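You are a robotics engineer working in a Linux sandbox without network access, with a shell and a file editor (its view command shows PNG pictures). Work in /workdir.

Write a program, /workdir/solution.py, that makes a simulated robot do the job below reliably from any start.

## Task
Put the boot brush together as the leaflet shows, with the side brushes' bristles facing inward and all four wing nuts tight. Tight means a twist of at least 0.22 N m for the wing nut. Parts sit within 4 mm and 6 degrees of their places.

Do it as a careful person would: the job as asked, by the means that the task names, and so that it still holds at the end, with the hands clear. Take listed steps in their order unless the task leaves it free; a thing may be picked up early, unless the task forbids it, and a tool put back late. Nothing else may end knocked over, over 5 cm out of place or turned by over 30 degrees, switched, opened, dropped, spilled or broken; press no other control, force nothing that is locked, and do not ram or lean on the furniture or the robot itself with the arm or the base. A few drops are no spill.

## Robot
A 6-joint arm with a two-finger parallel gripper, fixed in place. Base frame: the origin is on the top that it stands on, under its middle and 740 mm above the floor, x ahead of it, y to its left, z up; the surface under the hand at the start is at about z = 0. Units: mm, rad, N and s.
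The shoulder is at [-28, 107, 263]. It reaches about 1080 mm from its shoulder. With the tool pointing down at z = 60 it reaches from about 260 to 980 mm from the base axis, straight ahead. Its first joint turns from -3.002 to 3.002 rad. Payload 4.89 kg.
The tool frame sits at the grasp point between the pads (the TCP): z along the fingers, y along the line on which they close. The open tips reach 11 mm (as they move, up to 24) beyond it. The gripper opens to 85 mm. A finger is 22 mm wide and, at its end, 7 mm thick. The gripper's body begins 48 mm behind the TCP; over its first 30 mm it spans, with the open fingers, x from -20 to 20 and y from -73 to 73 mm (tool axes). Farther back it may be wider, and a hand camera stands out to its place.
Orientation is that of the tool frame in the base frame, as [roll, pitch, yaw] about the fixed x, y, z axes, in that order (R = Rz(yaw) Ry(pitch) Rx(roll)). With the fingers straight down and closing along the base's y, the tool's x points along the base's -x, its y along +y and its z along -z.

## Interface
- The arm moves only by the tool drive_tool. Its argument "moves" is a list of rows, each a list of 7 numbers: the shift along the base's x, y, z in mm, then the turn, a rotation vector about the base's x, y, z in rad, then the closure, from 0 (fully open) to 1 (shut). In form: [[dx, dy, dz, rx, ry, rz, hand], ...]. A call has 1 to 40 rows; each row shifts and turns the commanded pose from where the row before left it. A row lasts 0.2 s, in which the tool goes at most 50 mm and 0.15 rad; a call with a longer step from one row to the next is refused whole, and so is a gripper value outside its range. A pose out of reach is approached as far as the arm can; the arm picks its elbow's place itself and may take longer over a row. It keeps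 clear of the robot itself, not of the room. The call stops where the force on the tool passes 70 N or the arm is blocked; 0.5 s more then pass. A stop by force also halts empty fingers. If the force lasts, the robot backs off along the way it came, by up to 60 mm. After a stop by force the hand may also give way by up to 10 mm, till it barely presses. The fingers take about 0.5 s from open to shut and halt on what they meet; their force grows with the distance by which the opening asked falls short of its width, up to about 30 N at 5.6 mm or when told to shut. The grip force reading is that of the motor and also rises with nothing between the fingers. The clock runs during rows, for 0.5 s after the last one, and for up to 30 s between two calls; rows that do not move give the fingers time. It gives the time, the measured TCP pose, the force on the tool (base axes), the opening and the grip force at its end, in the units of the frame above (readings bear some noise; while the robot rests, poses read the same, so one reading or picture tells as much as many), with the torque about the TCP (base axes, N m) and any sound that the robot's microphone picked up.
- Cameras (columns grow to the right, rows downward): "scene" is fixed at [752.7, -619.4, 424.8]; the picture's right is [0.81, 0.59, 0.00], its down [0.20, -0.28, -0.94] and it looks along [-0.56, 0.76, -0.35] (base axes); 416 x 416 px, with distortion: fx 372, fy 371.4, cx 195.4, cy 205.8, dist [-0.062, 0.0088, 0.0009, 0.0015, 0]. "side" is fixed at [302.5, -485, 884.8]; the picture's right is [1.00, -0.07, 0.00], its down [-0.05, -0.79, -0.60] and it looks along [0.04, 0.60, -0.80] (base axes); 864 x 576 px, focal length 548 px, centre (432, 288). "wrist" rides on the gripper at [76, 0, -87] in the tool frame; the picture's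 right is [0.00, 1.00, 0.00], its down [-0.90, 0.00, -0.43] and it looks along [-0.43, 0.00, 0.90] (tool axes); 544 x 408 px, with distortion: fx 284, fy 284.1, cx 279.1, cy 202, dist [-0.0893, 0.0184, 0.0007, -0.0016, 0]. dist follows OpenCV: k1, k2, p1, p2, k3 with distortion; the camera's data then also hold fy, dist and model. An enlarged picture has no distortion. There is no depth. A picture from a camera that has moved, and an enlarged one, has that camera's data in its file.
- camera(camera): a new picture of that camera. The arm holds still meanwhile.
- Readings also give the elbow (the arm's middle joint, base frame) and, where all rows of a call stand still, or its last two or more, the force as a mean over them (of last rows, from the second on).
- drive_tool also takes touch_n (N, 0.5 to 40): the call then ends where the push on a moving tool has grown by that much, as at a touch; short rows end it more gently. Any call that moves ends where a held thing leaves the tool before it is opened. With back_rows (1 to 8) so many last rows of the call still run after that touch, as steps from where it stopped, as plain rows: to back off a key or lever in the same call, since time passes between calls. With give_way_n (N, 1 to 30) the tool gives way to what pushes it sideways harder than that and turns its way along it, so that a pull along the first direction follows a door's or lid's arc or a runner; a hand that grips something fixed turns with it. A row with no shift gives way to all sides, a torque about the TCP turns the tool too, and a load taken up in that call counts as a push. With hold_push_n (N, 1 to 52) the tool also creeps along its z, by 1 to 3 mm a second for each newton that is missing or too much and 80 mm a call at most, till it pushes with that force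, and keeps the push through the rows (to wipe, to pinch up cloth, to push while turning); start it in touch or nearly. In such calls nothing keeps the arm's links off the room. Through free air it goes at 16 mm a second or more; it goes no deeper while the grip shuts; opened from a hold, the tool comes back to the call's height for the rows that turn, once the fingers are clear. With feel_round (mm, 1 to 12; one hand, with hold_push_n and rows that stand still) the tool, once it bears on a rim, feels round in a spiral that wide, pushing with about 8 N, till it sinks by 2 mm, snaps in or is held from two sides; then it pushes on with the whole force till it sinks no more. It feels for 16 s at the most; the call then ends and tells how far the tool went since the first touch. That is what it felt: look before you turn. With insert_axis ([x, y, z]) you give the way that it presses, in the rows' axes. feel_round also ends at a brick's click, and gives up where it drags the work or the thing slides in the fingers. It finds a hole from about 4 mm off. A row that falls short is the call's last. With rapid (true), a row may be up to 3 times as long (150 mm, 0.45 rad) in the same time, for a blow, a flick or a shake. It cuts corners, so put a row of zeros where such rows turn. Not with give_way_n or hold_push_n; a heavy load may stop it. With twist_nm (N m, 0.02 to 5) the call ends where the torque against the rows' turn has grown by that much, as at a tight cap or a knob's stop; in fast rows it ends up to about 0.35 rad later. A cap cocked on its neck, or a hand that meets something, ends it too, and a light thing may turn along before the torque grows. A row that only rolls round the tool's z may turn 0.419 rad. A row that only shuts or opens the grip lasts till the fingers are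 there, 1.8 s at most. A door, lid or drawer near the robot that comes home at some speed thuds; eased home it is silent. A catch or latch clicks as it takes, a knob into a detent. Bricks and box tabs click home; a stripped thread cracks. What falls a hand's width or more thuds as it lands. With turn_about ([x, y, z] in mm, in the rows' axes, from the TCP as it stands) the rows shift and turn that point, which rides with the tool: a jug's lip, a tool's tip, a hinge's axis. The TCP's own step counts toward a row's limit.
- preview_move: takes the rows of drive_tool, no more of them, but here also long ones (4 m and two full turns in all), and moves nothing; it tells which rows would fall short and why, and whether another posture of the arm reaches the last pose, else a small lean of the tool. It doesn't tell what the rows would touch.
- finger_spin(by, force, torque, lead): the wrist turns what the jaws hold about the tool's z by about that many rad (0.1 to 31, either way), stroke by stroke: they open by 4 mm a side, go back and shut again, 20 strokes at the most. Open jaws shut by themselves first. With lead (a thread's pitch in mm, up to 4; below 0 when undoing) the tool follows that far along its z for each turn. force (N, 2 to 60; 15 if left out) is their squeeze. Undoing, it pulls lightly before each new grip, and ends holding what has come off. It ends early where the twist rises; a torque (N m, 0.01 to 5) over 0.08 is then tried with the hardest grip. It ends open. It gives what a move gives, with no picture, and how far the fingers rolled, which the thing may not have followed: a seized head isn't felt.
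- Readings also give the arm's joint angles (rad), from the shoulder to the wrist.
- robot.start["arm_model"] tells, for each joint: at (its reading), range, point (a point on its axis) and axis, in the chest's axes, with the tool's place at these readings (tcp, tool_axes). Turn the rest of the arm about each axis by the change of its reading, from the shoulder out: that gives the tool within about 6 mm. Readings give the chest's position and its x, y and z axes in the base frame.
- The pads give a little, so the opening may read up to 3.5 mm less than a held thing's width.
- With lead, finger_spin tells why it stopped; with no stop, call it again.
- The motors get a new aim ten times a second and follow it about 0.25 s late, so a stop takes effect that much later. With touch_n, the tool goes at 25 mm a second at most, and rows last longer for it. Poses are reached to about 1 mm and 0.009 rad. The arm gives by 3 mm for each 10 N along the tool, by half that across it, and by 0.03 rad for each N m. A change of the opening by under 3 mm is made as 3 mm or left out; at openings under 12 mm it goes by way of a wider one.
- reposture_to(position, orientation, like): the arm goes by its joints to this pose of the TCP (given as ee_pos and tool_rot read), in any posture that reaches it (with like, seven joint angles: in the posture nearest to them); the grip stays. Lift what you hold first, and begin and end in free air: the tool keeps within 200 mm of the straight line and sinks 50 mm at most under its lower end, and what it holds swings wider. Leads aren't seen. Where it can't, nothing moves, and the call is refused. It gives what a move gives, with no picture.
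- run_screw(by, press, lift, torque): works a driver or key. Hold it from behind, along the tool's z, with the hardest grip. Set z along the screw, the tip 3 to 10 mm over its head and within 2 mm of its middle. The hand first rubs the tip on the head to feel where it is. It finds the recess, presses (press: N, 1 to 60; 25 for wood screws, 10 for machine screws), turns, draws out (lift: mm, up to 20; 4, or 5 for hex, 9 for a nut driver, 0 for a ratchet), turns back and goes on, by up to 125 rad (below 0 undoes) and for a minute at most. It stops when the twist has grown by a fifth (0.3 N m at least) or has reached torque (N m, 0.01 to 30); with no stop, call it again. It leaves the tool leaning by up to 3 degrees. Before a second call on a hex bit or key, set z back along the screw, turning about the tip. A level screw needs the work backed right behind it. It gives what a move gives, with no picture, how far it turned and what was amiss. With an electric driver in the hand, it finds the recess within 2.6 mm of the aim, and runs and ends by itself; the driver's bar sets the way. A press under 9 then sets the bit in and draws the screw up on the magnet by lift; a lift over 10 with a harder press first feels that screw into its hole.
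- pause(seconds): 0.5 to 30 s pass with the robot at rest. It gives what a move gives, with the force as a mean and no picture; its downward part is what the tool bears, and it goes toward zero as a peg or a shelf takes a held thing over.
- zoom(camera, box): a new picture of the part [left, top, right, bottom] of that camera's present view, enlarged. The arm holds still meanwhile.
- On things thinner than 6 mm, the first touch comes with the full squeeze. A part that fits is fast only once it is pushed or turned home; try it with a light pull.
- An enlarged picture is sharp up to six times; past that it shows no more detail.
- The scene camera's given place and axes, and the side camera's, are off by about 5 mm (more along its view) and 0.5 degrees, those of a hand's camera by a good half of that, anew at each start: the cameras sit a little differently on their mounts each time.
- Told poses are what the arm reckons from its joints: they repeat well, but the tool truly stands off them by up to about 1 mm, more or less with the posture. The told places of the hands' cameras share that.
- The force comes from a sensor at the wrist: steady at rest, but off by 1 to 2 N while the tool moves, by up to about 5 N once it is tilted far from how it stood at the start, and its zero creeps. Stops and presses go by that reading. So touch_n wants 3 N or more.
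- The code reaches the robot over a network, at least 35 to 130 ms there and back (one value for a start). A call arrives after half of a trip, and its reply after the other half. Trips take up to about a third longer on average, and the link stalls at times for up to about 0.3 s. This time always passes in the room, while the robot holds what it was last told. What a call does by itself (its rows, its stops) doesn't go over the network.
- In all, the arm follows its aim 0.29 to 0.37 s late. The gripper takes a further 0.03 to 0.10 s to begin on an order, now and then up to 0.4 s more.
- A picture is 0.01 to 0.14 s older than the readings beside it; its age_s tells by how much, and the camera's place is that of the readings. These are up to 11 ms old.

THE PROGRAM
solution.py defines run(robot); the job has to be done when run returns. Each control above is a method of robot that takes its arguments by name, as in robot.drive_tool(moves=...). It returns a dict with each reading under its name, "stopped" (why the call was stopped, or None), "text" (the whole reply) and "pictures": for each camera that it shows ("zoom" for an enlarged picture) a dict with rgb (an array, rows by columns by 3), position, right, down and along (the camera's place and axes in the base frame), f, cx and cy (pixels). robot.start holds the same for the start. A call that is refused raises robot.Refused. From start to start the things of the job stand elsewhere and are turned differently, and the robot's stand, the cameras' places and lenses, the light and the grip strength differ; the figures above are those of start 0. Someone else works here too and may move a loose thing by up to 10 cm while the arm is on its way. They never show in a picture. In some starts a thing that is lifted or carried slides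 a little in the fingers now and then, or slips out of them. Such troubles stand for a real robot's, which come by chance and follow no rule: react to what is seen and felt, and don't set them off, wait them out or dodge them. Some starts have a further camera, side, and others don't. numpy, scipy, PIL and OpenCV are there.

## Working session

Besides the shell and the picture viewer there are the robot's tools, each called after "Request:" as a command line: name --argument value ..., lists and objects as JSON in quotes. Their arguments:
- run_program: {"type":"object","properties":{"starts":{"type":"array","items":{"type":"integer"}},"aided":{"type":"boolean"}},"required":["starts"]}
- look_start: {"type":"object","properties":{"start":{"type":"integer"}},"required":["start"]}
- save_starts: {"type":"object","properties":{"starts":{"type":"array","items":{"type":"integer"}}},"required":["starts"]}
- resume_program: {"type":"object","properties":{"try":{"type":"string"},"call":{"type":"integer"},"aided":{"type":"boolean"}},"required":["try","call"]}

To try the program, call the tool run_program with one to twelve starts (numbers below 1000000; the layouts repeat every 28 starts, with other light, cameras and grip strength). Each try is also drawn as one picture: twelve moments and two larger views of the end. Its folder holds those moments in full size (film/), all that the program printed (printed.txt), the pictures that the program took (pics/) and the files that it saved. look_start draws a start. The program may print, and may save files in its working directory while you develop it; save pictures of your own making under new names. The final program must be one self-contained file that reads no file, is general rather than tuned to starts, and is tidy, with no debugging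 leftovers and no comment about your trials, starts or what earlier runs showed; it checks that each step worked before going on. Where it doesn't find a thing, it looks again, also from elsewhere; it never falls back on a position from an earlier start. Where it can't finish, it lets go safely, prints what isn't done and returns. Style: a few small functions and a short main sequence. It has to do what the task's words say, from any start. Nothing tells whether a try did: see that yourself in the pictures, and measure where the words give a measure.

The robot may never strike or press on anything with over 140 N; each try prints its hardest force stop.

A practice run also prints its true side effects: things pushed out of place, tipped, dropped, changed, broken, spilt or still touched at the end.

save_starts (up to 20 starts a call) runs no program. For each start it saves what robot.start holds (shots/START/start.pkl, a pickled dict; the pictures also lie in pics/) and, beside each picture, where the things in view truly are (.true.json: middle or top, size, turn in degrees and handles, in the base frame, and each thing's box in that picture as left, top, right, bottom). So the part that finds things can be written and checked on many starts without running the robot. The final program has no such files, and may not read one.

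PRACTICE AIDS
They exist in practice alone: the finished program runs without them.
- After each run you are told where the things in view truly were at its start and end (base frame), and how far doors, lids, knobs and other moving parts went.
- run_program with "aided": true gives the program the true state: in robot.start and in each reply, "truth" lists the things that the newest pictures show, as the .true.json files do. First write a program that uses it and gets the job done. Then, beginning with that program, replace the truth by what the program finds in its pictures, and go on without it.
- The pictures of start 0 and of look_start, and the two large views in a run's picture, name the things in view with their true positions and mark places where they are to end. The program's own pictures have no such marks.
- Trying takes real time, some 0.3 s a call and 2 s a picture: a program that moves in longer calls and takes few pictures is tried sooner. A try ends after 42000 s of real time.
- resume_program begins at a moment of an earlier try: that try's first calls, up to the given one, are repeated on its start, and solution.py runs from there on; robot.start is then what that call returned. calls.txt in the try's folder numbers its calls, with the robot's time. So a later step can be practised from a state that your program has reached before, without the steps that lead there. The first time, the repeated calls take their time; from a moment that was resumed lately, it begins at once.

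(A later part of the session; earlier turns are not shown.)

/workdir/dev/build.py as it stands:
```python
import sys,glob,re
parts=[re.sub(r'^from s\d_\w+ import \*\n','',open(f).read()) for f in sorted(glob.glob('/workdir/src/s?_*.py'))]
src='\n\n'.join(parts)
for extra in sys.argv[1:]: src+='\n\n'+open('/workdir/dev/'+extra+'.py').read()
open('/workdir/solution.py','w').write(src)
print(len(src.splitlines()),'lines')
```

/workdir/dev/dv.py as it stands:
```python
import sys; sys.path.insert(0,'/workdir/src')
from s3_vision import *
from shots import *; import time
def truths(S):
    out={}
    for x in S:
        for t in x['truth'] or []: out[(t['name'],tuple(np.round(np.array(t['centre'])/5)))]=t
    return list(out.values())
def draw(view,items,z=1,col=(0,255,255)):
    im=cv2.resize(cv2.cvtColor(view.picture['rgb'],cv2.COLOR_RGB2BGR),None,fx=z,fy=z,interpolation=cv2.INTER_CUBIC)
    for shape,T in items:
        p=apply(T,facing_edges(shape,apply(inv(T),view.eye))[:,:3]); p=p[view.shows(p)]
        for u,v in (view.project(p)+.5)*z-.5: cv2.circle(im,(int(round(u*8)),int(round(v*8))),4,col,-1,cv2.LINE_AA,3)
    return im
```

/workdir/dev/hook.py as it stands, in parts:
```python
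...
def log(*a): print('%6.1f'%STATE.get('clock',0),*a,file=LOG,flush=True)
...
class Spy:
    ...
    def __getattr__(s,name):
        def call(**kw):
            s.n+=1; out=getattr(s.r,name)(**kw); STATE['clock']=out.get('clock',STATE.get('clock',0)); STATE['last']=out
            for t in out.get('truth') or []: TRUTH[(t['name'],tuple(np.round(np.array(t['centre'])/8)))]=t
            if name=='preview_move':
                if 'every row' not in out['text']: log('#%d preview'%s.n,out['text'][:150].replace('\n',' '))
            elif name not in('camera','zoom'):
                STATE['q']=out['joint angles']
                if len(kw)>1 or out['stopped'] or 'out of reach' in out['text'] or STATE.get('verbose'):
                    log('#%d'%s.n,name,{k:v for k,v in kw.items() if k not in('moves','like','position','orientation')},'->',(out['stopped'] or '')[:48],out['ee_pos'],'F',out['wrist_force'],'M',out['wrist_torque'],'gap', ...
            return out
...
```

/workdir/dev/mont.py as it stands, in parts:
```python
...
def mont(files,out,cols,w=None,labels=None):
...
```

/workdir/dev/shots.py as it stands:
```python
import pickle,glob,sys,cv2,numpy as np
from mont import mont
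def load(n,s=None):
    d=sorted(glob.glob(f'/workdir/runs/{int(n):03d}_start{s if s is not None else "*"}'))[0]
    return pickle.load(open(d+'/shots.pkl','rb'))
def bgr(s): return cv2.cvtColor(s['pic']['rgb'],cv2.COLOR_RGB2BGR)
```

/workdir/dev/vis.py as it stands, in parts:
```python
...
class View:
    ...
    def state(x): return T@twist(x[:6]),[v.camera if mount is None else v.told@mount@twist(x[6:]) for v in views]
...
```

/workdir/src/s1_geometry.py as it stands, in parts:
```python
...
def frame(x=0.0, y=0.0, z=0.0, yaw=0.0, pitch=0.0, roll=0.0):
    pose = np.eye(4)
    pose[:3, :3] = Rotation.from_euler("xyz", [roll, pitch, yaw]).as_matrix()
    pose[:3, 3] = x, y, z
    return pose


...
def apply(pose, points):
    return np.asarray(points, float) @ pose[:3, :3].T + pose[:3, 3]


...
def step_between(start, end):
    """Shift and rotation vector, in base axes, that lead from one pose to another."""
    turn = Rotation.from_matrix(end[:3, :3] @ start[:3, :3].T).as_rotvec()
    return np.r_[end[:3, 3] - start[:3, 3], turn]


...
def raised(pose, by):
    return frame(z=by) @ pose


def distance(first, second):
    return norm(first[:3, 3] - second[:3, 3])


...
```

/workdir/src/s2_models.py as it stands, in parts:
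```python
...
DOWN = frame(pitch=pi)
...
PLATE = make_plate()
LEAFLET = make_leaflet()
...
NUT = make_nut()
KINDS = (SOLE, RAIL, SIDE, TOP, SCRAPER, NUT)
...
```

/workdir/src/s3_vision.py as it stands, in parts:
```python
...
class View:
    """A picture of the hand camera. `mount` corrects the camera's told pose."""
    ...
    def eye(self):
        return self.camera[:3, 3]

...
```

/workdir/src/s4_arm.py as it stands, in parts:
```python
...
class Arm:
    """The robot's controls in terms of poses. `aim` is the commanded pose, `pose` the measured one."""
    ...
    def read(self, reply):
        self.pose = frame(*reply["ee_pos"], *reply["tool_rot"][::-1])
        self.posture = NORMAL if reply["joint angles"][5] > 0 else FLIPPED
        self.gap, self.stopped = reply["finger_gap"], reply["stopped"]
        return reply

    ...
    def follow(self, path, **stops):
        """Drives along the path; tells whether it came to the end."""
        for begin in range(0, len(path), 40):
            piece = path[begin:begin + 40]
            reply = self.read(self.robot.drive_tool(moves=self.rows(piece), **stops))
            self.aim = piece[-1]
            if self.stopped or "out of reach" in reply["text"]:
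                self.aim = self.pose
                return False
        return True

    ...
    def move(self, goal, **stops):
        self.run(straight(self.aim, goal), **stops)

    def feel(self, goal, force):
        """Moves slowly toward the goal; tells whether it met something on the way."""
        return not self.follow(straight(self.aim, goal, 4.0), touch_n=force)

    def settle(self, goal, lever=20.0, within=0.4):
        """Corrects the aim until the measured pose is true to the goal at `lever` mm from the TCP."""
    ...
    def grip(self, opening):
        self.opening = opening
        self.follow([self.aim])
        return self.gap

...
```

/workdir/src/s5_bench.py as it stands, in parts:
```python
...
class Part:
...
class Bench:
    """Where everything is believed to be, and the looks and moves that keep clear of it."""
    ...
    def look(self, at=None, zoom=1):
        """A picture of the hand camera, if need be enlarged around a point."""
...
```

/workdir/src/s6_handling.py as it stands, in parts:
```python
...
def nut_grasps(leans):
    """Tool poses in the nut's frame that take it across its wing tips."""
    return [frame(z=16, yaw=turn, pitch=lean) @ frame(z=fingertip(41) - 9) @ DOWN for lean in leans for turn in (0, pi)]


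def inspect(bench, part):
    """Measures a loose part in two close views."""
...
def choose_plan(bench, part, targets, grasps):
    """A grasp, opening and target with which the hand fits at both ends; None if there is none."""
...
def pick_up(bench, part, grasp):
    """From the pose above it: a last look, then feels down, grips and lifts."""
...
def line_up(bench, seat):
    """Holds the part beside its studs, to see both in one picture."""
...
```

```bash
cd /workdir; cut -c1-190 runs/009_start0/log.txt | sed 's/stopped in row/row/; s/the force on the tool.*to \[/[/; s/drive_tool//; s/, /,/g; s/  */ /g' | head -60; tail -2 runs/009_start0/log.txt; grep -c slide_on runs/009_start0/log.txt
```

```text
 28.4 fit plate [1,2,3,4,5] q 0.83 d [ 0.23 3.68 -0.05 -0.01 0.01 0.02] ['calibrate','experiment']
 52.8 plate [329.16 229.45 8.95] -0.7869192351927751 mount [-2.52 -0.51 -5.99 -0.01 0.01 0. ]
 52.8 ===== sole brush [ 0. 15. 8.]
 85.6 fit sole brush [15,16] q 0.91 d [-0.06 -0.21 -0.43 -1.35 -0.01 -0.06] ['inspect','fit_bar']
 93.6 #52 reposture_to {} -> [398.6,-32.3,250.1] F [0.0,-0.2,-0.6] M [0.03,0.0,0.0] gap 85.1 flip/adopt/choose_plan/fit_bar/experiment/_run_code/_run_mod
 97.6 fit sole brush [17] q 0.77 d [-0.1 0.13 -0.07 0.01 -0.14 0.09] ['pick_up','fit_bar']
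 101.9 #59 {'touch_n': 6} -> [245.3,103.5,49.9] F [-0.2,-0.1,0.5] M [0.02,-0.03,0.01] gap 45.9 feel/pick_up/fit_bar/experiment/_run_code/_run_module_as_mai
 108.0 fit sole brush [18] q 0.88 d [ 0.11 0.36 0.03 -0. -0.35 0.12] ['measure_hold','line_up']
 108.0 fit plate [18] q 0.80 d [-0.62 0.48 0.01 0. -0. 0.01] ['measure_plate','line_up']
 118.9 #75 {'touch_n': 12} -> [361.3,218.9,62.7] F [0.1,-0.8,-0.3] M [0.09,-0.01,0.01] gap 30.0 feel/slide_on/fit_bar/experiment/_run_code/_run_module_as_ma
 120.5 #76 {'touch_n': 10} -> row 3: the force on the tool changed [361.2,218.7,57.6] F [-0.2,-0.2,1.0] M [0.07,0.0,0.03] gap 30.0 feel/slide_on/fit_bar/experim
 123.8 #78 {'touch_n': 15} -> [361.1,218.6,82.6] F [-0.6,-0.3,-1.0] M [0.05,-0.09,0.01] gap 33.9 feel/let_go/fit_bar/experiment/_run_code/_run_module_as_main
 124.8 fit sole brush [19] q 0.84 d [ 0.4 -0.06 1.82 0.01 0.86 -0.11] ['fit_bar','experiment']
 124.8 posture -1 grasp [30.43 -0.42 41.01 -0.01 -0. -3.14] plate [329.06 230.22] -0.7867
 124.8 ===== sole brush [ 0. 63. 8.]
 135.8 fit sole brush [20,21] q 0.90 d [-0.51 -0.41 0.05 -1.55 0.14 -0.05] ['inspect','fit_bar']
 141.3 fit sole brush [22] q 0.75 d [-0.12 -0.25 -0.08 0.08 0.07 0.02] ['pick_up','fit_bar']
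 146.5 #94 {'touch_n': 6} -> [19.5,309.4,50.6] F [-0.4,-0.6,0.2] M [0.09,-0.05,0.02] gap 45.9 feel/pick_up/fit_bar/experiment/_run_code/_run_module_as_mai
 154.8 fit sole brush [23] q 0.85 d [ 0.3 -0.07 -0.01 -0. -0.02 0.13] ['measure_hold','line_up']
 154.8 fit plate [23] q 0.90 d [ 0.23 -0.35 0.03 0. 0. 0.06] ['measure_plate','line_up']
 160.4 #106 {'touch_n': 12} -> [352.5,296.1,160.4] F [-0.4,0.2,-0.3] M [-0.01,-0.05,0.01] gap 30.0 feel/slide_on/fit_bar/experiment/_run_code/_run_module_as_ma
 166.5 #107 {'touch_n': 10} -> [351.9,295.6,57.1] F [-0.9,0.0,8.5] M [0.06,-0.14,-0.02] gap 30.0 feel/slide_on/fit_bar/experiment/_run_code/_run_module_as_ma
 170.2 #109 {'touch_n': 15} -> [352.5,295.8,80.2] F [0.2,-0.5,-0.2] M [0.07,0.02,0.0] gap 33.9 feel/let_go/fit_bar/experiment/_run_code/_run_module_as_main
 171.2 fit sole brush [24] q 0.64 d [-0.38 -0.39 0.1 0.01 -0.12 -0.07] ['fit_bar','experiment']
 171.2 posture -1 grasp [-30.46 0.14 40.63 -0. -0. -0. ] plate [328.98 229.81] -0.7857
 171.2 ===== sole brush [ 0. -33. 8.]
 178.9 fit sole brush [25,26] q 0.82 d [ 0.49 -0.75 0.1 -0.73 -0.08 0. ] ['inspect','fit_bar']
 184.4 fit sole brush [27] q 0.80 d [ 0.15 0.04 -0.1 0.02 -0.28 -0.05] ['pick_up','fit_bar']
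 189.4 #125 {'touch_n': 6} -> [386.8,-170.6,47.5] F [-0.5,-0.7,0.8] M [0.11,-0.06,0.01] gap 45.9 feel/pick_up/fit_bar/experiment/_run_code/_run_module_as_mai
 205.4 fit sole brush [28] q 0.84 d [-0.15 -0.09 0.03 -0. 0.41 -0.08] ['measure_hold','line_up']
 205.4 fit plate [28] q 0.86 d [-0.15 -0.03 0.02 0. 0. -0.05] ['measure_plate','line_up']
 214.8 #145 {'touch_n': 12} -> [284.7,227.6,159.3] F [-0.8,-0.5,-0.4] M [0.1,-0.09,0.01] gap 30.0 feel/slide_on/fit_bar/experiment/_run_code/_run_module_as_ma
 220.8 #146 {'touch_n': 10} -> [284.5,228.0,57.7] F [0.1,-0.7,7.0] M [0.24,0.14,0.09] gap 30.0 feel/slide_on/fit_bar/experiment/_run_code/_run_module_as_ma
 224.5 #148 {'touch_n': 15} -> [284.4,228.0,80.5] F [-0.3,-0.2,-0.7] M [0.04,-0.05,-0.01] gap 33.9 feel/let_go/fit_bar/experiment/_run_code/_run_module_as_main
 225.5 fit sole brush [29] q 0.62 d [-0.69 0.75 -1.66 -0.01 0.52 0.11] ['fit_bar','experiment']
 225.5 posture -1 grasp [-29.7 0.04 40.51 -0. -0.01 -0. ] plate [328.85 229.89] -0.7866
 225.5 ===== spacer rail [-105. 15. 22.]
 234.5 fit spacer rail [30,31] q 0.89 d [-0.36 -0.19 -0.18 -1.52 0.31 0.03] ['inspect','fit_bar']
 240.0 fit spacer rail [32] q 0.90 d [-0.03 0.22 -0.04 -0.1 -0.32 -0.02] ['pick_up','fit_bar']
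 246.0 #165 {'touch_n': 6} -> [214.8,385.4,59.6] F [-0.3,0.0,0.8] M [0.02,-0.03,0.01] gap 44.0 feel/pick_up/fit_bar/experiment/_run_code/_run_module_as_mai
 252.7 fit spacer rail [33] q 0.91 d [ 0.19 0.19 0.49 0. -0.12 0.09] ['measure_hold','line_up']
 252.7 fit plate [33] q 0.80 d [-0.04 -0.23 -0.03 -0. 0. -0.02] ['measure_plate','line_up']
 261.2 #180 {'touch_n': 12} -> [265.2,314.2,168.3] F [-0.2,-0.1,-0.5] M [0.04,-0.03,0.01] gap 28.0 feel/slide_on/fit_bar/experiment/_run_code/_run_module_as_ma
 266.5 #181 {'touch_n': 10} -> [264.9,313.9,79.9] F [-1.6,-0.2,0.0] M [-0.05,-0.13,0.0] gap 28.0 feel/slide_on/fit_bar/experiment/_run_code/_run_module_as_ma
 270.7 #183 {'touch_n': 15} -> [265.2,314.0,103.5] F [0.4,-1.2,-0.8] M [0.18,0.05,-0.01] gap 31.9 feel/let_go/fit_bar/experiment/_run_code/_run_module_as_main
 271.6 fit spacer rail [34] q 0.67 d [ 0.02 -0.14 -0.15 0.01 -0.1 0.21] ['fit_bar','experiment']
 271.6 posture -1 grasp [-0.56 -0.19 49.1 -0.01 0.01 -3.14] plate [328.66 229.76] -0.7870
 271.6 ===== spacer rail [105. 15. 22.]
 277.9 fit spacer rail [35,36] q 0.87 d [ 0.21 0.84 -0.63 1.08 -0.13 -0.09] ['inspect','fit_bar']
 283.4 fit spacer rail [37] q 0.90 d [ 0.08 -0.06 0.24 -0.02 0.17 0.01] ['pick_up','fit_bar']
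 289.4 #200 {'touch_n': 6} -> [484.7,115.3,60.6] F [-0.2,-0.5,0.2] M [0.07,-0.03,0.0] gap 44.0 feel/pick_up/fit_bar/experiment/_run_code/_run_module_as_mai
 297.1 fit spacer rail [38] q 0.83 d [ 0.06 -0.24 0.32 0.01 0.06 -0.07] ['measure_hold','line_up']
 297.1 fit plate [38] q 0.81 d [-0.1 0.46 -0.01 -0. 0. -0.04] ['measure_plate','line_up']
 307.4 #218 {'touch_n': 12} -> [413.6,167.0,168.4] F [-0.4,-0.4,0.0] M [0.06,-0.05,0.01] gap 28.0 feel/slide_on/fit_bar/experiment/_run_code/_run_module_as_ma
 312.7 #219 {'touch_n': 10} -> [413.6,167.0,80.0] F [0.9,-0.6,2.7] M [0.08,0.16,0.0] gap 28.0 feel/slide_on/fit_bar/experiment/_run_code/_run_module_as_ma
 316.0 #221 {'touch_n': 15} -> [413.1,167.1,103.9] F [0.1,0.5,-0.2] M [-0.06,0.02,-0.01] gap 31.9 feel/let_go/fit_bar/experiment/_run_code/_run_module_as_main
 317.0 fit spacer rail [39] q 0.70 d [-0.42 -0.07 -0.28 0.01 -0.12 -0. ] ['fit_bar','experiment']
 317.0 posture -1 grasp [ 0.31 0.25 49.05 -0. 0. -0. ] plate [328.91 230.15] -0.7876
 317.0 ===== side brush [-105. 15. 52.]
 328.1 fit side brush [40,41] q 0.94 d [ 0.19 -0.93 -0. -0.42 0.14 -0.02] ['inspect','fit_bar']
 498.6 posture 1 grasp [-0.39 -0.02 25.41  0.   -0.01  0.  ] plate [328.87 229.68] -0.7872
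 499.9 DONE call 358
18
```

View /workdir/runs/009_start0/film.png

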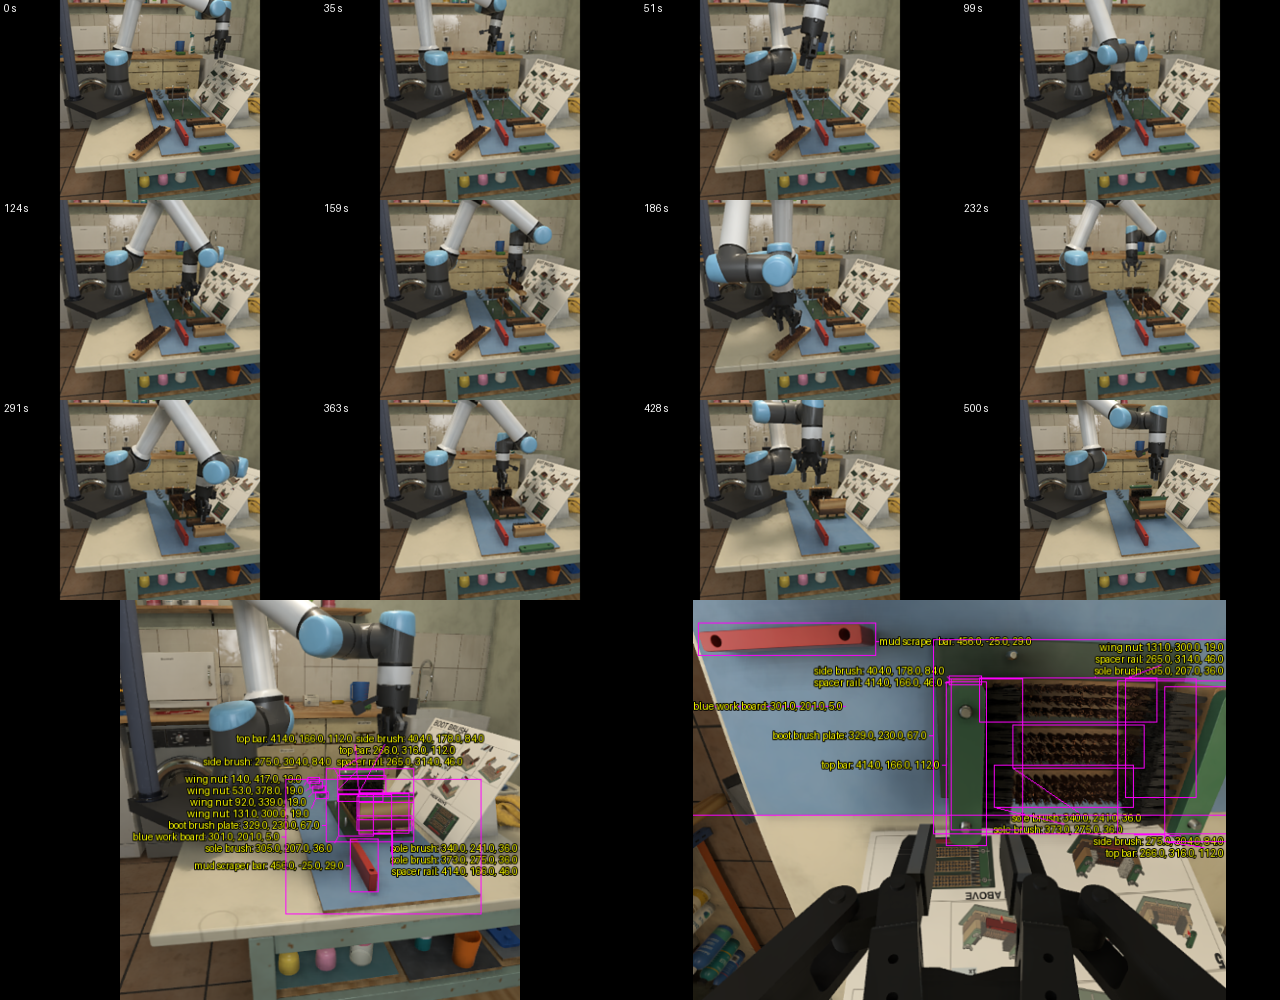

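```bash
cd /workdir && cat > dev/mkstate.py <<'E'
import pickle,sys,base64
d=open(sys.argv[1],'rb').read()
open('/workdir/dev/state.py','w').write('''import base64
def restore(robot):
    d=pickle.loads(base64.b64decode(%r)); b=Bench(robot); b.mount=d['mount']; b.lens=b.look(); K={k.name:k for k in KINDS}
    b.plate=Part(PLATE,d['plate']); b.leaflet=Part(LEAFLET,d['leaflet']); b.arm.opening=b.arm.gap
    b.loose=[Part(K[n],p) for n,p in d['loose']]; b.fitted=[Part(K[n],p) for n,p in d['fitted']]
    return b
'''%base64.b64encode(d))
E
python3 dev/mkstate.py runs/009_start0/state.pkl
cat > dev/lg.sh <<'E'
#!/bin/bash
sed 's/stopped in row/row/; s/: the force on the tool changed//; s/drive_tool//; s/, /,/g; s/  */ /g; s/\/experiment.*//; s/\/_run_code.*//; s/touch_n/t/; s/'"'"'//g' $1/log.txt | cut -c1-${2:-170}
E
chmod +x dev/lg.sh
cat > dev/e7.py <<'E'
def experiment(robot):
    b=restore(robot); a=b.arm
    def onto(stud):
        part=min((p for p in b.loose if p.shape is NUT),key=lambda p:distance(p.pose,b.plate.pose))
        inspect(b,part)
        seats=[frame(*stud,109,y) for y in np.arange(4)*pi/2]
        grasp,target=choose_plan(b,part,[b.plate.pose@s for s in seats],nut_grasps([0]))
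        seat=inv(b.plate.pose)@target
        pick_up(b,part,grasp); log('gap',a.gap)
        line_up(b,seat); log('grasp',step_between(DOWN,b.grasp))
        tool=lambda h:b.plate.pose@raised(seat,h)@b.grasp
        a.move(tool(26)); a.settle(tool(11),0,.3); b.look(part.pose[:3,3]*0+apply(tool(11)@inv(b.grasp),[0,0,8]),3)
        a.feel(raised(a.aim,-12),6); log('NUT bottom at',(inv(b.plate.pose)@a.pose@inv(b.grasp))[:3,3],'q',STATE['q'],'call',robot.n)
        b.look(apply(a.pose@inv(b.grasp),[0,0,8]),3); b.loose.remove(part); return part
    part=onto((105,-33)); STATE['verbose']=1
    z=lambda:(inv(b.plate.pose)@a.pose@inv(b.grasp))[2,3]
    def roll(angle,dz=0,**kw):
        n=int(abs(angle)/.3)+1; A=a.aim
        return a.follow([A@frame(z=dz*k/n,yaw=angle*k/n) for k in range(1,n+1)],**kw)
    room=3.0-STATE['q'][6]; log('room',room)
    roll(min(room,pi),0,hold_push_n=5,twist_nm=.15); log('z',z(),STATE['q'],STATE['last']['text'][-400:])
    a.feel(raised(a.aim,3),4); log('pull z',z())
    b.look(apply(a.pose@inv(b.grasp),[0,0,8]),3)
    a.feel(raised(a.aim,-5),4)
    r=a.read(robot.finger_spin(by=31,force=15,torque=.3,lead=1.25)); a.aim=a.pose; a.opening=a.gap; log(r['text']); log('z',z(),r['joint angles'])
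    b.look(apply(a.pose@inv(b.grasp),[0,0,8]),3)
    r=a.read(robot.finger_spin(by=31,force=15,torque=.3,lead=1.25)); a.aim=a.pose; a.opening=a.gap; log(r['text']); log('z',z(),r['joint angles'])
    b.look(apply(a.pose@inv(b.grasp),[0,0,8]),3)
    a.move(raised(a.aim,40))
E
python3 dev/build.py hook state e7
```

```text
935 lines
```

Request:
resume_program --try "runs/009_start0" --call 358

```text
start 0: the program ran to its end; ended at 704 s after 48 calls; force stops 0; side effects: none; picture: runs/010_start0/film.png
truly, at the start (base frame, mm): mud scraper bar middle [456.0, -25.0, 29.0], turned -45.0 degrees; sole brush middle [224.0, 125.0, 28.0], turned -45.0 degrees; sole brush middle [41.0, 288.0, 28.0], turned -45.0 degrees; sole brush middle [387.0, -139.0, 26.0], turned -90.0 degrees; spacer rail middle [216.0, 385.0, 24.0], turned -45.0 degrees; side brush middle [159.0, 442.0, 32.0], turned -45.0 degrees; top bar middle [160.0, 529.0, 15.0], turned -47.0 degrees; spacer rail middle [484.0, 117.0, 24.0], turned -45.0 degrees; side brush middle [541.0, 60.0, 32.0], turned 135.0 degrees; top bar middle [610.0, -28.0, 15.0], turned -44.0 degrees; wing nut middle [14.0, 417.0, 19.0], turned 45.0 degrees; wing nut middle [53.0, 378.0, 19.0], turned 45.0 degrees; wing nut middle [92.0, 339.0, 19.0], turned 45.0 degrees; wing nut middle [131.0, 300.0, 19.0], turned 45.0 degrees; boot brush leaflet middle [509.0, 380.0, 133.0], turned -44.0 degrees; boot brush plate middle [329.0, 230.0, 67.0], turned -45.0 degrees
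truly, at the end (base frame, mm): mud scraper bar middle [456.0, -25.0, 29.0], turned -45.0 degrees; sole brush middle [340.0, 241.0, 36.0], turned -45.0 degrees; sole brush middle [373.0, 275.0, 36.0], turned -45.0 degrees; sole brush middle [306.0, 207.0, 36.0], turned 135.0 degrees; spacer rail middle [265.0, 314.0, 46.0], turned -45.0 degrees; side brush middle [276.0, 304.0, 84.0], turned -45.0 degrees; top bar middle [266.0, 316.0, 112.0], turned -45.0 degrees; spacer rail middle [414.0, 167.0, 46.0], turned -45.0 degrees; side brush middle [404.0, 178.0, 84.0], turned 135.0 degrees; top bar middle [415.0, 167.0, 112.0], turned -45.0 degrees; wing nut middle [14.0, 417.0, 19.0], turned 45.0 degrees; wing nut middle [53.0, 378.0, 19.0], turned 45.0 degrees; wing nut middle [92.0, 339.0, 19.0], turned 45.0 degrees; wing nut middle [380.0, 132.0, 128.0], turned -37.0 degrees; boot brush plate middle [329.0, 230.0, 67.0], turned -45.0 degrees; blue work board middle [301.0, 201.0, 5.0], turned -45.0 degrees
real 396 s, cpu 1 s, sim 704 s, 11 pictures
```

```bash
cd /workdir; dev/lg.sh runs/010_start0 420 | grep -v '^\(ee_pos\|tool_rot\|elbow\|chest\|joint\|clock\|finger_gap\|grip_f\)'; cat > dev/sv.py <<'E'
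from dv import *
import glob
def shots(run):
    S=pickle.load(open(glob.glob(f'/workdir/runs/{run}*')[0]+'/shots.pkl','rb'))
    for x in S: x['pic']['rgb']=cv2.imdecode(x['pic']['rgb'],1)[...,::-1].copy()
    return S
K={k.name:k for k in (*KINDS,PLATE,LEAFLET)}
def view(x): return View(x['pic'],x['pose'],x['gap'],x['mount'])
if __name__=='__main__':
    S=shots(sys.argv[1]); ids=[int(i) for i in sys.argv[2:]] or range(len(S))
    mont([draw(view(S[i]),[(K[n],p) for n,p,g in S[i]['fits']]) for i in ids],'/workdir/dev/m.png',3 if len(ids)<10 else 4,w=544 if len(ids)<10 else 440,labels=['%d %s'%(i,S[i]['tag'][5:28]) for i in ids])
E
cd dev; python3 sv.py 010 2 3 4 5 6 7 8 9 10
```

```text
 506.2 fit wing nut [2,3] q 0.71 d [-0.03 0.12 0.22 0.05 -0.98 0.1 ] [inspect,onto]
 515.3 #11 reposture_to {} -> [398.4,-31.3,249.5] F [0.5,0.0,0.5] M [0.02,0.08,0.01] gap 31.9 flip/adopt/choose_plan/onto
 524.2 fit wing nut [4] q 0.73 d [-0.32 -0.46 -0.38 0.31 0.15 0.01] [pick_up,onto]
 528.5 #18 {t: 6} -> [131.4,300.8,39.7] F [-0.2,-0.6,0.4] M [0.09,-0.03,0.0] gap 56.8 feel/pick_up/onto
 536.2 gap 41.7
 539.5 fit wing nut [5] q 0.71 d [ 0.01 -0.23 -0.5 0.02 0.17 -0.08] [measure_hold,line_up]
 539.5 fit plate [5] q 0.85 d [-0.03 0.22 -0.01 0. 0. -0.02] [measure_plate,line_up]
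 539.5 grasp [-0.42 0.24 29.78 -0. 0. 0. ]
 549.0 #38 {t: 6} -> row 4 [379.7,132.7,153.7] F [-0.2,-0.6,1.1] M [0.09,-0.04,0.01] gap 41.7 feel/onto
 549.0 NUT bottom at [104.98 -32.82 114.92] q [-0.003,0.325,0.0,2.005,-0.813,-1.573,-2.361] call 38
 549.0 room 5.361000000000001
 552.4 #40 {hold_push_n: 5,twist_nm: 0.15} -> [380.2,132.0,153.3] F [0.7,-3.0,3.4] M [-0.02,-0.01,0.04] gap 41.7 roll
 552.4 z 114.52295806922811 [-0.005,0.323,0.0,2.009,-0.806,-1.571,0.78] 380.2,132.0,153.3]
wrist_force: [0.7,-3.0,3.4]
wrist_torque: [-0.02,-0.01,0.04]
 553.7 #41 {t: 4} -> row 1 [380.2,132.0,153.3] F [-0.2,0.1,0.1] M [-0.07,-0.03,0.02] gap 41.7 feel
 553.7 pull z 114.52295806922811
 554.9 #43 {t: 4} -> row 2 [380.2,132.0,153.3] F [-0.1,0.4,0.7] M [-0.03,-0.03,0.0] gap 41.7 feel
 619.7 #44 finger_spin {by: 31,force: 15,torque: 0.3,lead: 1.25} -> [379.8,132.5,149.8] F [0.2,0.1,0.5] M [0.01,0.03,0.0] gap 61.3 experiment
 619.7 clock: 619.7
wrist_force: [0.2,0.1,0.5]
mean force: [0.17,0.09,0.38]
wrist_torque: [0.01,0.03,0.0]
fingers rolled: 17.628
strokes: 7
 619.7 z 111.03271392712918 [0.002,0.325,0.0,2.016,-0.787,-1.581,2.691]
 701.8 #46 finger_spin {by: 31,force: 15,torque: 0.3,lead: 1.25} -> the grip shut on nothing [380.5,132.5,145.5] F [-0.1,-0.9,-0.1] M [0.13,-0.02,0.01] gap 15.7 experiment
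 701.8 clock: 701.8
wrist_force: [-0.1,-0.9,-0.1]
mean force: [-0.05,-0.67,-0.22]
wrist_torque: [0.13,-0.02,0.01]
fingers rolled: 12.933
strokes: 7
stopped: the grip shut on nothing
 701.8 z 106.72251139677087 [0.005,0.342,0.0,2.009,-0.791,-1.583,0.232]
 703.8 #48 {} -> [380.3,132.7,186.1] F [-0.5,-0.2,-0.9] M [0.04,-0.07,-0.01] gap 16.0 experiment
```

View /workdir/dev/m.png

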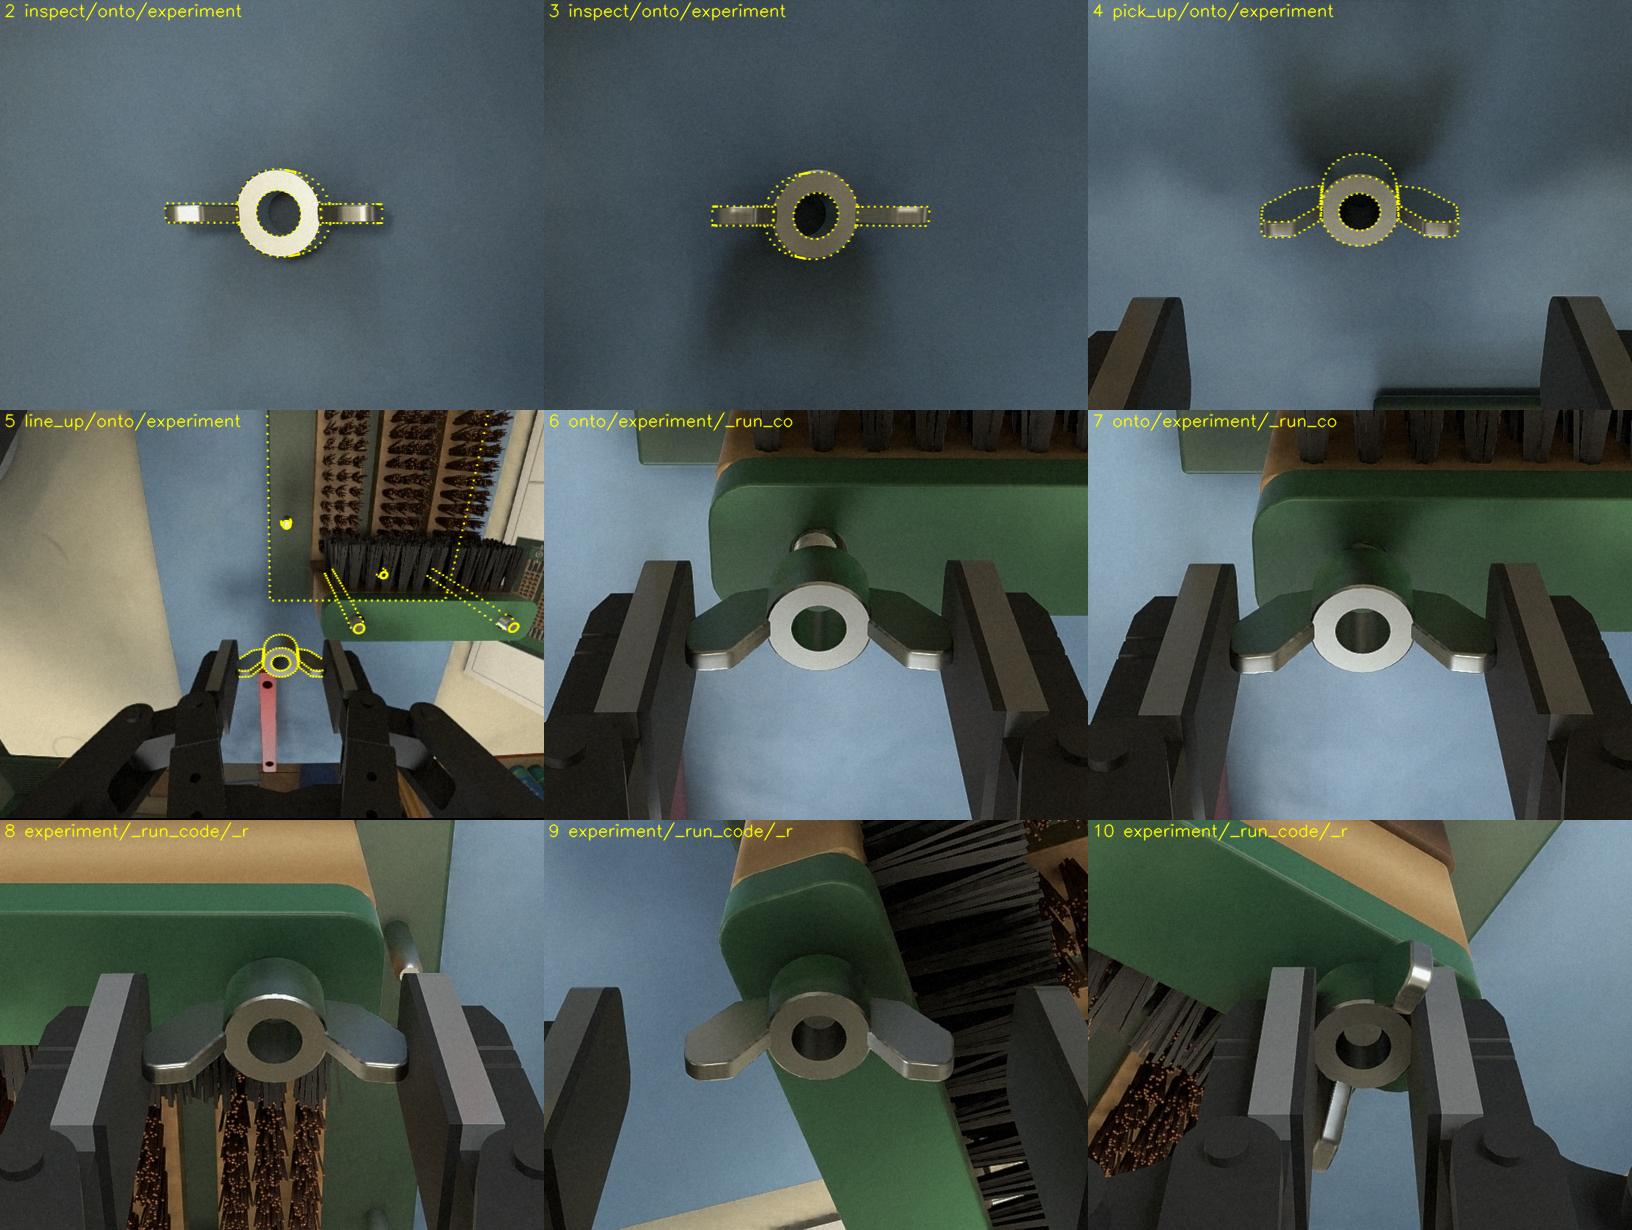

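```bash
cd /workdir && cat > dev/e8.py <<'E'
def experiment(robot):
    a=Arm(robot); a.opening=0; z0=a.pose[2,3]
    def rolled(angle,stride):
        n=int(abs(angle)/stride)+1; A=a.aim
        return [A@frame(z=max(0,angle)*1.25/2/pi*k/n,yaw=angle*k/n) for k in range(1,n+1)]
    def back():
        a.grip(50); a.follow(rolled(-pi,.4)); a.grip(0)
    def note(*t):
        r=STATE['last']; log(*t,'z %.2f'%(a.pose[2,3]-z0),'q7',r['joint angles'][6],'F',r['wrist_force'],'M',r['wrist_torque'],'gap',a.gap,[l for l in r['text'].split('\n') if 'sound' in l or 'heard' in l])
    for k in range(8):
        ok=a.follow(rolled(pi,.4),twist_nm=.12); note('stroke',k,ok)
        if not ok: break
        back(); note('back')
    log('CALL',robot.n)
    for k in range(4):
        ok=a.follow(rolled(pi,.08),twist_nm=.08); note('slow',k,ok)
        if not ok: break
        back(); note('back')
    log('CALL',robot.n)
    for k in range(14):
        a.follow(rolled(.049,.05)+[]); note('step',k); a.read(robot.pause(seconds=.5)); note('   rest')
        if abs(STATE['last']['wrist_torque'][2])>1.0: break
    a.grip(50); note('open')
E
sed -i "s/if len(kw)>1 or out/if STATE.get('quiet'): pass\n                elif len(kw)>1 or out/" dev/hook.py; sed -i "s/^    a=Arm(robot); a.opening=0;/    STATE['quiet']=1; a=Arm(robot); a.opening=0;/" dev/e8.py; python3 dev/build.py hook e8; tail -12 runs/010_start0/calls.txt | cut -c1-120
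```

```text
922 lines
395 547.6 s zoom
396 549.0 s drive_tool
397 549.0 s zoom
398 552.4 s drive_tool
399 553.7 s drive_tool
400 553.8 s zoom
401 554.9 s drive_tool
402 619.7 s finger_spin
403 619.8 s zoom
404 701.8 s finger_spin
405 701.9 s zoom
406 703.8 s drive_tool
```

Request:
resume_program --try "runs/010_start0" --call 396

```text
start 0: the program ran to its end; ended at 692 s after 70 calls; force stops 0; side effects: none; picture: runs/011_start0/film.png
truly, at the start (base frame, mm): mud scraper bar middle [456.0, -25.0, 29.0], turned -45.0 degrees; sole brush middle [224.0, 125.0, 28.0], turned -45.0 degrees; sole brush middle [41.0, 288.0, 28.0], turned -45.0 degrees; sole brush middle [387.0, -139.0, 26.0], turned -90.0 degrees; spacer rail middle [216.0, 385.0, 24.0], turned -45.0 degrees; side brush middle [159.0, 442.0, 32.0], turned -45.0 degrees; top bar middle [160.0, 529.0, 15.0], turned -47.0 degrees; spacer rail middle [484.0, 117.0, 24.0], turned -45.0 degrees; side brush middle [541.0, 60.0, 32.0], turned 135.0 degrees; top bar middle [610.0, -28.0, 15.0], turned -44.0 degrees; wing nut middle [14.0, 417.0, 19.0], turned 45.0 degrees; wing nut middle [53.0, 378.0, 19.0], turned 45.0 degrees; wing nut middle [92.0, 339.0, 19.0], turned 45.0 degrees; wing nut middle [131.0, 300.0, 19.0], turned 45.0 degrees; boot brush leaflet middle [509.0, 380.0, 133.0], turned -44.0 degrees; boot brush plate middle [329.0, 230.0, 67.0], turned -45.0 degrees
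truly, at the end (base frame, mm): mud scraper bar middle [456.0, -25.0, 29.0], turned -45.0 degrees; sole brush middle [340.0, 241.0, 36.0], turned -45.0 degrees; sole brush middle [373.0, 275.0, 36.0], turned -45.0 degrees; sole brush middle [305.0, 207.0, 36.0], turned 135.0 degrees; spacer rail middle [265.0, 314.0, 46.0], turned -45.0 degrees; side brush middle [275.0, 304.0, 84.0], turned -45.0 degrees; top bar middle [265.0, 316.0, 112.0], turned -45.0 degrees; spacer rail middle [414.0, 167.0, 46.0], turned -45.0 degrees; side brush middle [404.0, 178.0, 83.0], turned 135.0 degrees; top bar middle [414.0, 167.0, 112.0], turned -45.0 degrees; wing nut middle [14.0, 417.0, 19.0], turned 45.0 degrees; wing nut middle [53.0, 378.0, 19.0], turned 45.0 degrees; wing nut middle [92.0, 340.0, 19.0], turned 45.0 degrees; wing nut middle [380.0, 132.0, 128.0], turned -97.0 degrees; boot brush plate middle [329.0, 230.0, 67.0], turned -45.0 degrees; blue work board middle [300.0, 202.0, 5.0], turned -45.0 degrees
real 424 s, cpu 1 s, sim 692 s, 0 pictures
```

```bash
cd /workdir; dev/lg.sh runs/011_start0 200 | sed 's/\[\]$//'
```

```text
 551.3 stroke 0 True z -0.70 q7 0.775 F [1.6,-3.8,0.2] M [0.08,0.02,0.05] gap 41.7 
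 556.6 back z -0.70 q7 -2.358 F [-0.3,-0.3,0.3] M [0.05,-0.04,0.01] gap 41.7 
 559.1 stroke 1 True z -1.20 q7 0.782 F [1.0,-2.7,0.0] M [0.02,-0.08,0.04] gap 41.7 
 564.4 back z -1.20 q7 -2.358 F [0.2,-0.7,0.1] M [0.12,0.01,0.0] gap 41.7 
 566.8 stroke 2 True z -1.80 q7 0.777 F [0.2,-4.2,0.4] M [0.2,-0.25,0.03] gap 41.7 
 572.5 back z -2.00 q7 -2.356 F [-0.2,-0.2,0.1] M [0.03,0.0,0.0] gap 41.7 
 574.9 stroke 3 True z -2.60 q7 0.778 F [1.5,-3.6,3.1] M [0.06,0.0,0.04] gap 41.7 
 580.6 back z -3.10 q7 -2.36 F [0.2,-1.2,0.0] M [0.19,0.04,-0.01] gap 41.7 
 583.8 stroke 4 True z -3.80 q7 0.777 F [0.4,-3.6,-0.9] M [0.02,-0.12,0.04] gap 41.7 
 589.1 back z -4.10 q7 -2.356 F [-0.9,-0.7,0.1] M [0.12,-0.14,0.01] gap 41.7 
 591.9 stroke 5 True z -4.50 q7 0.777 F [1.6,-3.4,0.4] M [-0.01,0.09,0.04] gap 41.7 
 597.2 back z -4.50 q7 -2.36 F [-0.2,0.1,-0.1] M [-0.01,-0.01,0.0] gap 41.7 
 600.4 stroke 6 True z -5.20 q7 0.78 F [1.7,-2.7,0.5] M [-0.02,-0.02,0.04] gap 41.7 
 605.8 back z -5.40 q7 -2.361 F [-0.2,-0.2,0.1] M [0.04,-0.01,0.0] gap 41.7 
 608.5 stroke 7 True z -6.10 q7 0.777 F [2.1,-3.3,0.3] M [0.02,0.06,0.03] gap 41.7 
 613.9 back z -6.10 q7 -2.361 F [-0.1,-0.1,0.3] M [0.03,0.0,0.01] gap 41.7 
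 613.9 CALL 32
 627.4 slow 0 True z -6.60 q7 0.778 F [2.4,-3.5,-0.5] M [0.13,-0.01,0.03] gap 41.7 
 633.0 back z -6.50 q7 -2.358 F [-0.7,0.0,0.2] M [0.01,-0.08,-0.01] gap 41.7 
 646.9 slow 1 True z -7.10 q7 0.775 F [1.8,-1.9,0.3] M [-0.07,-0.08,0.04] gap 41.7 
 652.2 back z -6.10 q7 -2.36 F [-0.4,-0.8,0.7] M [0.12,-0.06,-0.01] gap 41.7 
 662.5 slow 2 False z -6.20 q7 -0.469 F [-1.3,0.4,-0.2] M [-0.02,-0.17,-0.07] gap 41.7 
 662.5 CALL 41
 663.4 step 0 z -6.20 q7 -0.428 F [-2.2,0.4,1.2] M [-0.08,-0.36,0.08] gap 41.7 
 664.5 rest z -6.20 q7 -0.422 F [-0.5,-0.1,1.1] M [0.32,-0.04,-0.01] gap 41.7 
 665.5 step 1 z -6.20 q7 -0.377 F [-0.7,1.4,1.4] M [0.07,-0.15,0.07] gap 41.7 
 666.6 rest z -6.10 q7 -0.377 F [0.0,-2.4,0.4] M [0.13,0.07,-0.02] gap 41.7 
 667.5 step 2 z -6.10 q7 -0.326 F [-0.4,-1.1,0.1] M [-0.11,-0.04,0.1] gap 41.7 
 668.7 rest z -6.00 q7 -0.323 F [0.5,-1.4,0.2] M [0.3,0.08,-0.03] gap 41.7 
 669.7 step 3 z -6.00 q7 -0.279 F [-0.5,-1.7,0.1] M [-0.07,-0.04,0.09] gap 41.7 
 670.8 rest z -5.90 q7 -0.279 F [-0.9,-0.6,1.0] M [-0.13,-0.14,0.1] gap 41.7 
 671.7 step 4 z -5.80 q7 -0.23 F [-0.1,-1.7,0.0] M [0.31,0.0,0.0] gap 41.7 
 672.8 rest z -5.70 q7 -0.229 F [-0.2,0.9,0.4] M [0.15,-0.07,0.09] gap 41.7 
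 673.8 step 5 z -5.70 q7 -0.178 F [-0.5,0.7,2.7] M [0.14,-0.07,0.15] gap 41.7 
 674.9 rest z -5.60 q7 -0.18 F [-0.9,1.7,-0.2] M [-0.17,-0.16,0.13] gap 41.7 
 675.9 step 6 z -5.60 q7 -0.138 F [-0.9,-2.6,2.7] M [0.17,-0.1,0.01] gap 41.7 
 677.0 rest z -5.70 q7 -0.136 F [-0.6,-1.5,1.5] M [0.39,-0.07,-0.07] gap 41.7 
 678.0 step 7 z -5.70 q7 -0.087 F [-1.1,0.2,2.5] M [-0.21,-0.11,0.19] gap 41.7 
 679.0 rest z -5.70 q7 -0.084 F [-0.6,-1.4,2.9] M [-0.01,-0.03,-0.09] gap 41.7 
 680.0 step 8 z -5.70 q7 -0.045 F [-1.5,0.3,0.0] M [0.1,-0.2,0.21] gap 41.7 
 681.1 rest z -5.60 q7 -0.042 F [-0.9,0.2,0.6] M [0.23,-0.17,0.16] gap 41.7 
 682.1 step 9 z -5.50 q7 0.007 F [-1.0,-0.7,2.5] M [-0.16,-0.14,0.22] gap 41.7 
 683.2 rest z -5.60 q7 0.01 F [-1.2,-1.6,2.3] M [0.43,-0.15,-0.07] gap 41.7 
 684.2 step 10 z -5.60 q7 0.047 F [-0.4,-0.1,2.5] M [-0.15,-0.04,0.29] gap 41.7 
 685.2 rest z -5.70 q7 0.052 F [-0.9,-1.1,2.2] M [0.45,-0.09,0.05] gap 41.7 
 686.2 step 11 z -5.70 q7 0.101 F [-0.6,-1.3,0.1] M [0.15,-0.02,0.33] gap 41.7 
 687.3 rest z -5.50 q7 0.108 F [-0.9,-0.2,0.1] M [0.28,-0.07,0.16] gap 41.7 
 688.2 step 12 z -5.50 q7 0.152 F [-0.2,-0.4,1.8] M [0.01,-0.01,0.38] gap 41.7 
 689.4 rest z -5.60 q7 0.159 F [-0.4,0.3,1.7] M [-0.01,-0.06,0.31] gap 41.7 
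 690.3 step 13 z -5.60 q7 0.202 F [-0.2,-0.1,2.5] M [-0.02,-0.02,0.32] gap 41.7 
 691.4 rest z -5.60 q7 0.206 F [-0.4,0.2,1.7] M [0.12,-0.03,0.19] gap 41.7 
 692.4 open z -6.00 q7 0.215 F [0.0,0.4,-0.4] M [-0.05,-0.01,0.0] gap 50.4 
```

```bash
cd /workdir && tail -3 runs/011_start0/calls.txt | cut -c1-100; cat > dev/e9.py <<'E'
def experiment(robot):
    STATE['quiet']=1; a=Arm(robot); a.opening=0; z0=a.pose[2,3]; t0=_time.time()
    def rolled(angle,stride):
        n=int(abs(angle)/stride)+1; A=a.aim
        return [A@frame(yaw=angle*k/n) for k in range(1,n+1)]
    def note(*t):
        r=STATE['last']; log(*t,'real %.0f'%(_time.time()-t0),'q7',r['joint angles'][6],'F',r['wrist_force'],'M',r['wrist_torque'],'gap',a.gap,[l for l in r['text'].split('\n') if l.split(':')[0] not in('clock','ee_pos','tool_rot','wrist_force','wrist_torque','finger_gap','grip_force','joint angles','elbow','chest position','chest axes') and 'joints allow' not in l])
    for k in range(22):
        a.follow(rolled(.099,.05)); note('step',k)
        if k%6==5: View(robot.camera(camera='wrist')['pictures']['wrist'],a.pose,a.gap,np.eye(4))
        if a.gap<36: break
    a.follow([a.aim]*4); note('still')
    a.grip(50); note('open')
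E
python3 dev/build.py hook e9
```

```text
464 690.3 s drive_tool
465 691.4 s pause
466 692.4 s drive_tool
912 lines
```

Request:
resume_program --try "runs/011_start0" --call 465

```text
start 0: the program ran to its end; ended at 703 s after 9 calls; force stops 0; side effects: none; picture: runs/012_start0/film.png
truly, at the start (base frame, mm): mud scraper bar middle [456.0, -25.0, 29.0], turned -45.0 degrees; sole brush middle [224.0, 125.0, 28.0], turned -45.0 degrees; sole brush middle [41.0, 288.0, 28.0], turned -45.0 degrees; sole brush middle [387.0, -139.0, 26.0], turned -90.0 degrees; spacer rail middle [216.0, 385.0, 24.0], turned -45.0 degrees; side brush middle [159.0, 442.0, 32.0], turned -45.0 degrees; top bar middle [160.0, 529.0, 15.0], turned -47.0 degrees; spacer rail middle [484.0, 117.0, 24.0], turned -45.0 degrees; side brush middle [541.0, 60.0, 32.0], turned 135.0 degrees; top bar middle [610.0, -28.0, 15.0], turned -44.0 degrees; wing nut middle [14.0, 417.0, 19.0], turned 45.0 degrees; wing nut middle [53.0, 378.0, 19.0], turned 45.0 degrees; wing nut middle [92.0, 339.0, 19.0], turned 45.0 degrees; wing nut middle [131.0, 300.0, 19.0], turned 45.0 degrees; boot brush leaflet middle [509.0, 380.0, 133.0], turned -44.0 degrees; boot brush plate middle [329.0, 230.0, 67.0], turned -45.0 degrees
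truly, at the end (base frame, mm): mud scraper bar middle [456.0, -25.0, 29.0], turned -45.0 degrees; sole brush middle [340.0, 241.0, 36.0], turned -45.0 degrees; sole brush middle [373.0, 275.0, 36.0], turned -45.0 degrees; sole brush middle [305.0, 207.0, 36.0], turned 135.0 degrees; spacer rail middle [265.0, 314.0, 46.0], turned -45.0 degrees; side brush middle [275.0, 304.0, 84.0], turned -45.0 degrees; top bar middle [265.0, 316.0, 112.0], turned -45.0 degrees; spacer rail middle [414.0, 167.0, 46.0], turned -45.0 degrees; side brush middle [404.0, 178.0, 83.0], turned 135.0 degrees; top bar middle [414.0, 167.0, 112.0], turned -45.0 degrees; wing nut middle [14.0, 417.0, 19.0], turned 45.0 degrees; wing nut middle [53.0, 378.0, 19.0], turned 45.0 degrees; wing nut middle [92.0, 340.0, 19.0], turned 45.0 degrees; wing nut middle [380.0, 132.0, 128.0], turned -72.0 degrees; boot brush plate middle [329.0, 230.0, 67.0], turned -45.0 degrees; blue work board middle [300.0, 202.0, 5.0], turned -45.0 degrees
real 39 s, cpu 1 s, sim 703 s, 1 pictures
```

```bash
cd /workdir; dev/lg.sh runs/012_start0 200 | sed 's/\[\]$//'; python3 -c "
import sys; sys.path.insert(0,'dev')
from sv import *
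S=shots('012'); cv2.imwrite('dev/m.png',cv2.resize(bgr(S[0])[130:330,150:410],None,fx=3,fy=3))"
```

```text
 692.6 step 0 real 4 q7 0.304 F [-0.3,-0.4,-0.1] M [0.0,-0.03,0.22] gap 41.7 
 693.7 step 1 real 7 q7 0.407 F [-0.5,-1.4,-0.6] M [0.13,-0.06,0.09] gap 40.9 
 694.9 step 2 real 11 q7 0.51 F [0.5,-2.8,-0.1] M [0.03,-0.01,-0.05] gap 40.0 
 696.7 step 3 real 16 q7 0.611 F [-0.4,0.2,0.2] M [-0.1,-0.03,-0.21] gap 38.4 
 698.5 step 4 real 22 q7 0.71 F [0.3,-0.3,0.6] M [0.06,0.03,-0.26] gap 36.4 
 700.3 step 5 real 29 q7 0.808 F [-0.8,-1.5,0.5] M [0.14,0.0,-0.02] gap 16.0 
 702.0 still real 37 q7 0.81 F [-0.5,-1.0,0.4] M [0.11,0.04,-0.04] gap 16.0 [mean force: [-0.72,-1.2,0.35]]
 703.2 open real 39 q7 0.812 F [-0.5,-1.5,0.2] M [0.21,-0.07,0.0] gap 50.1 [mean force: [-0.51,-1.4,-0.09]]
```

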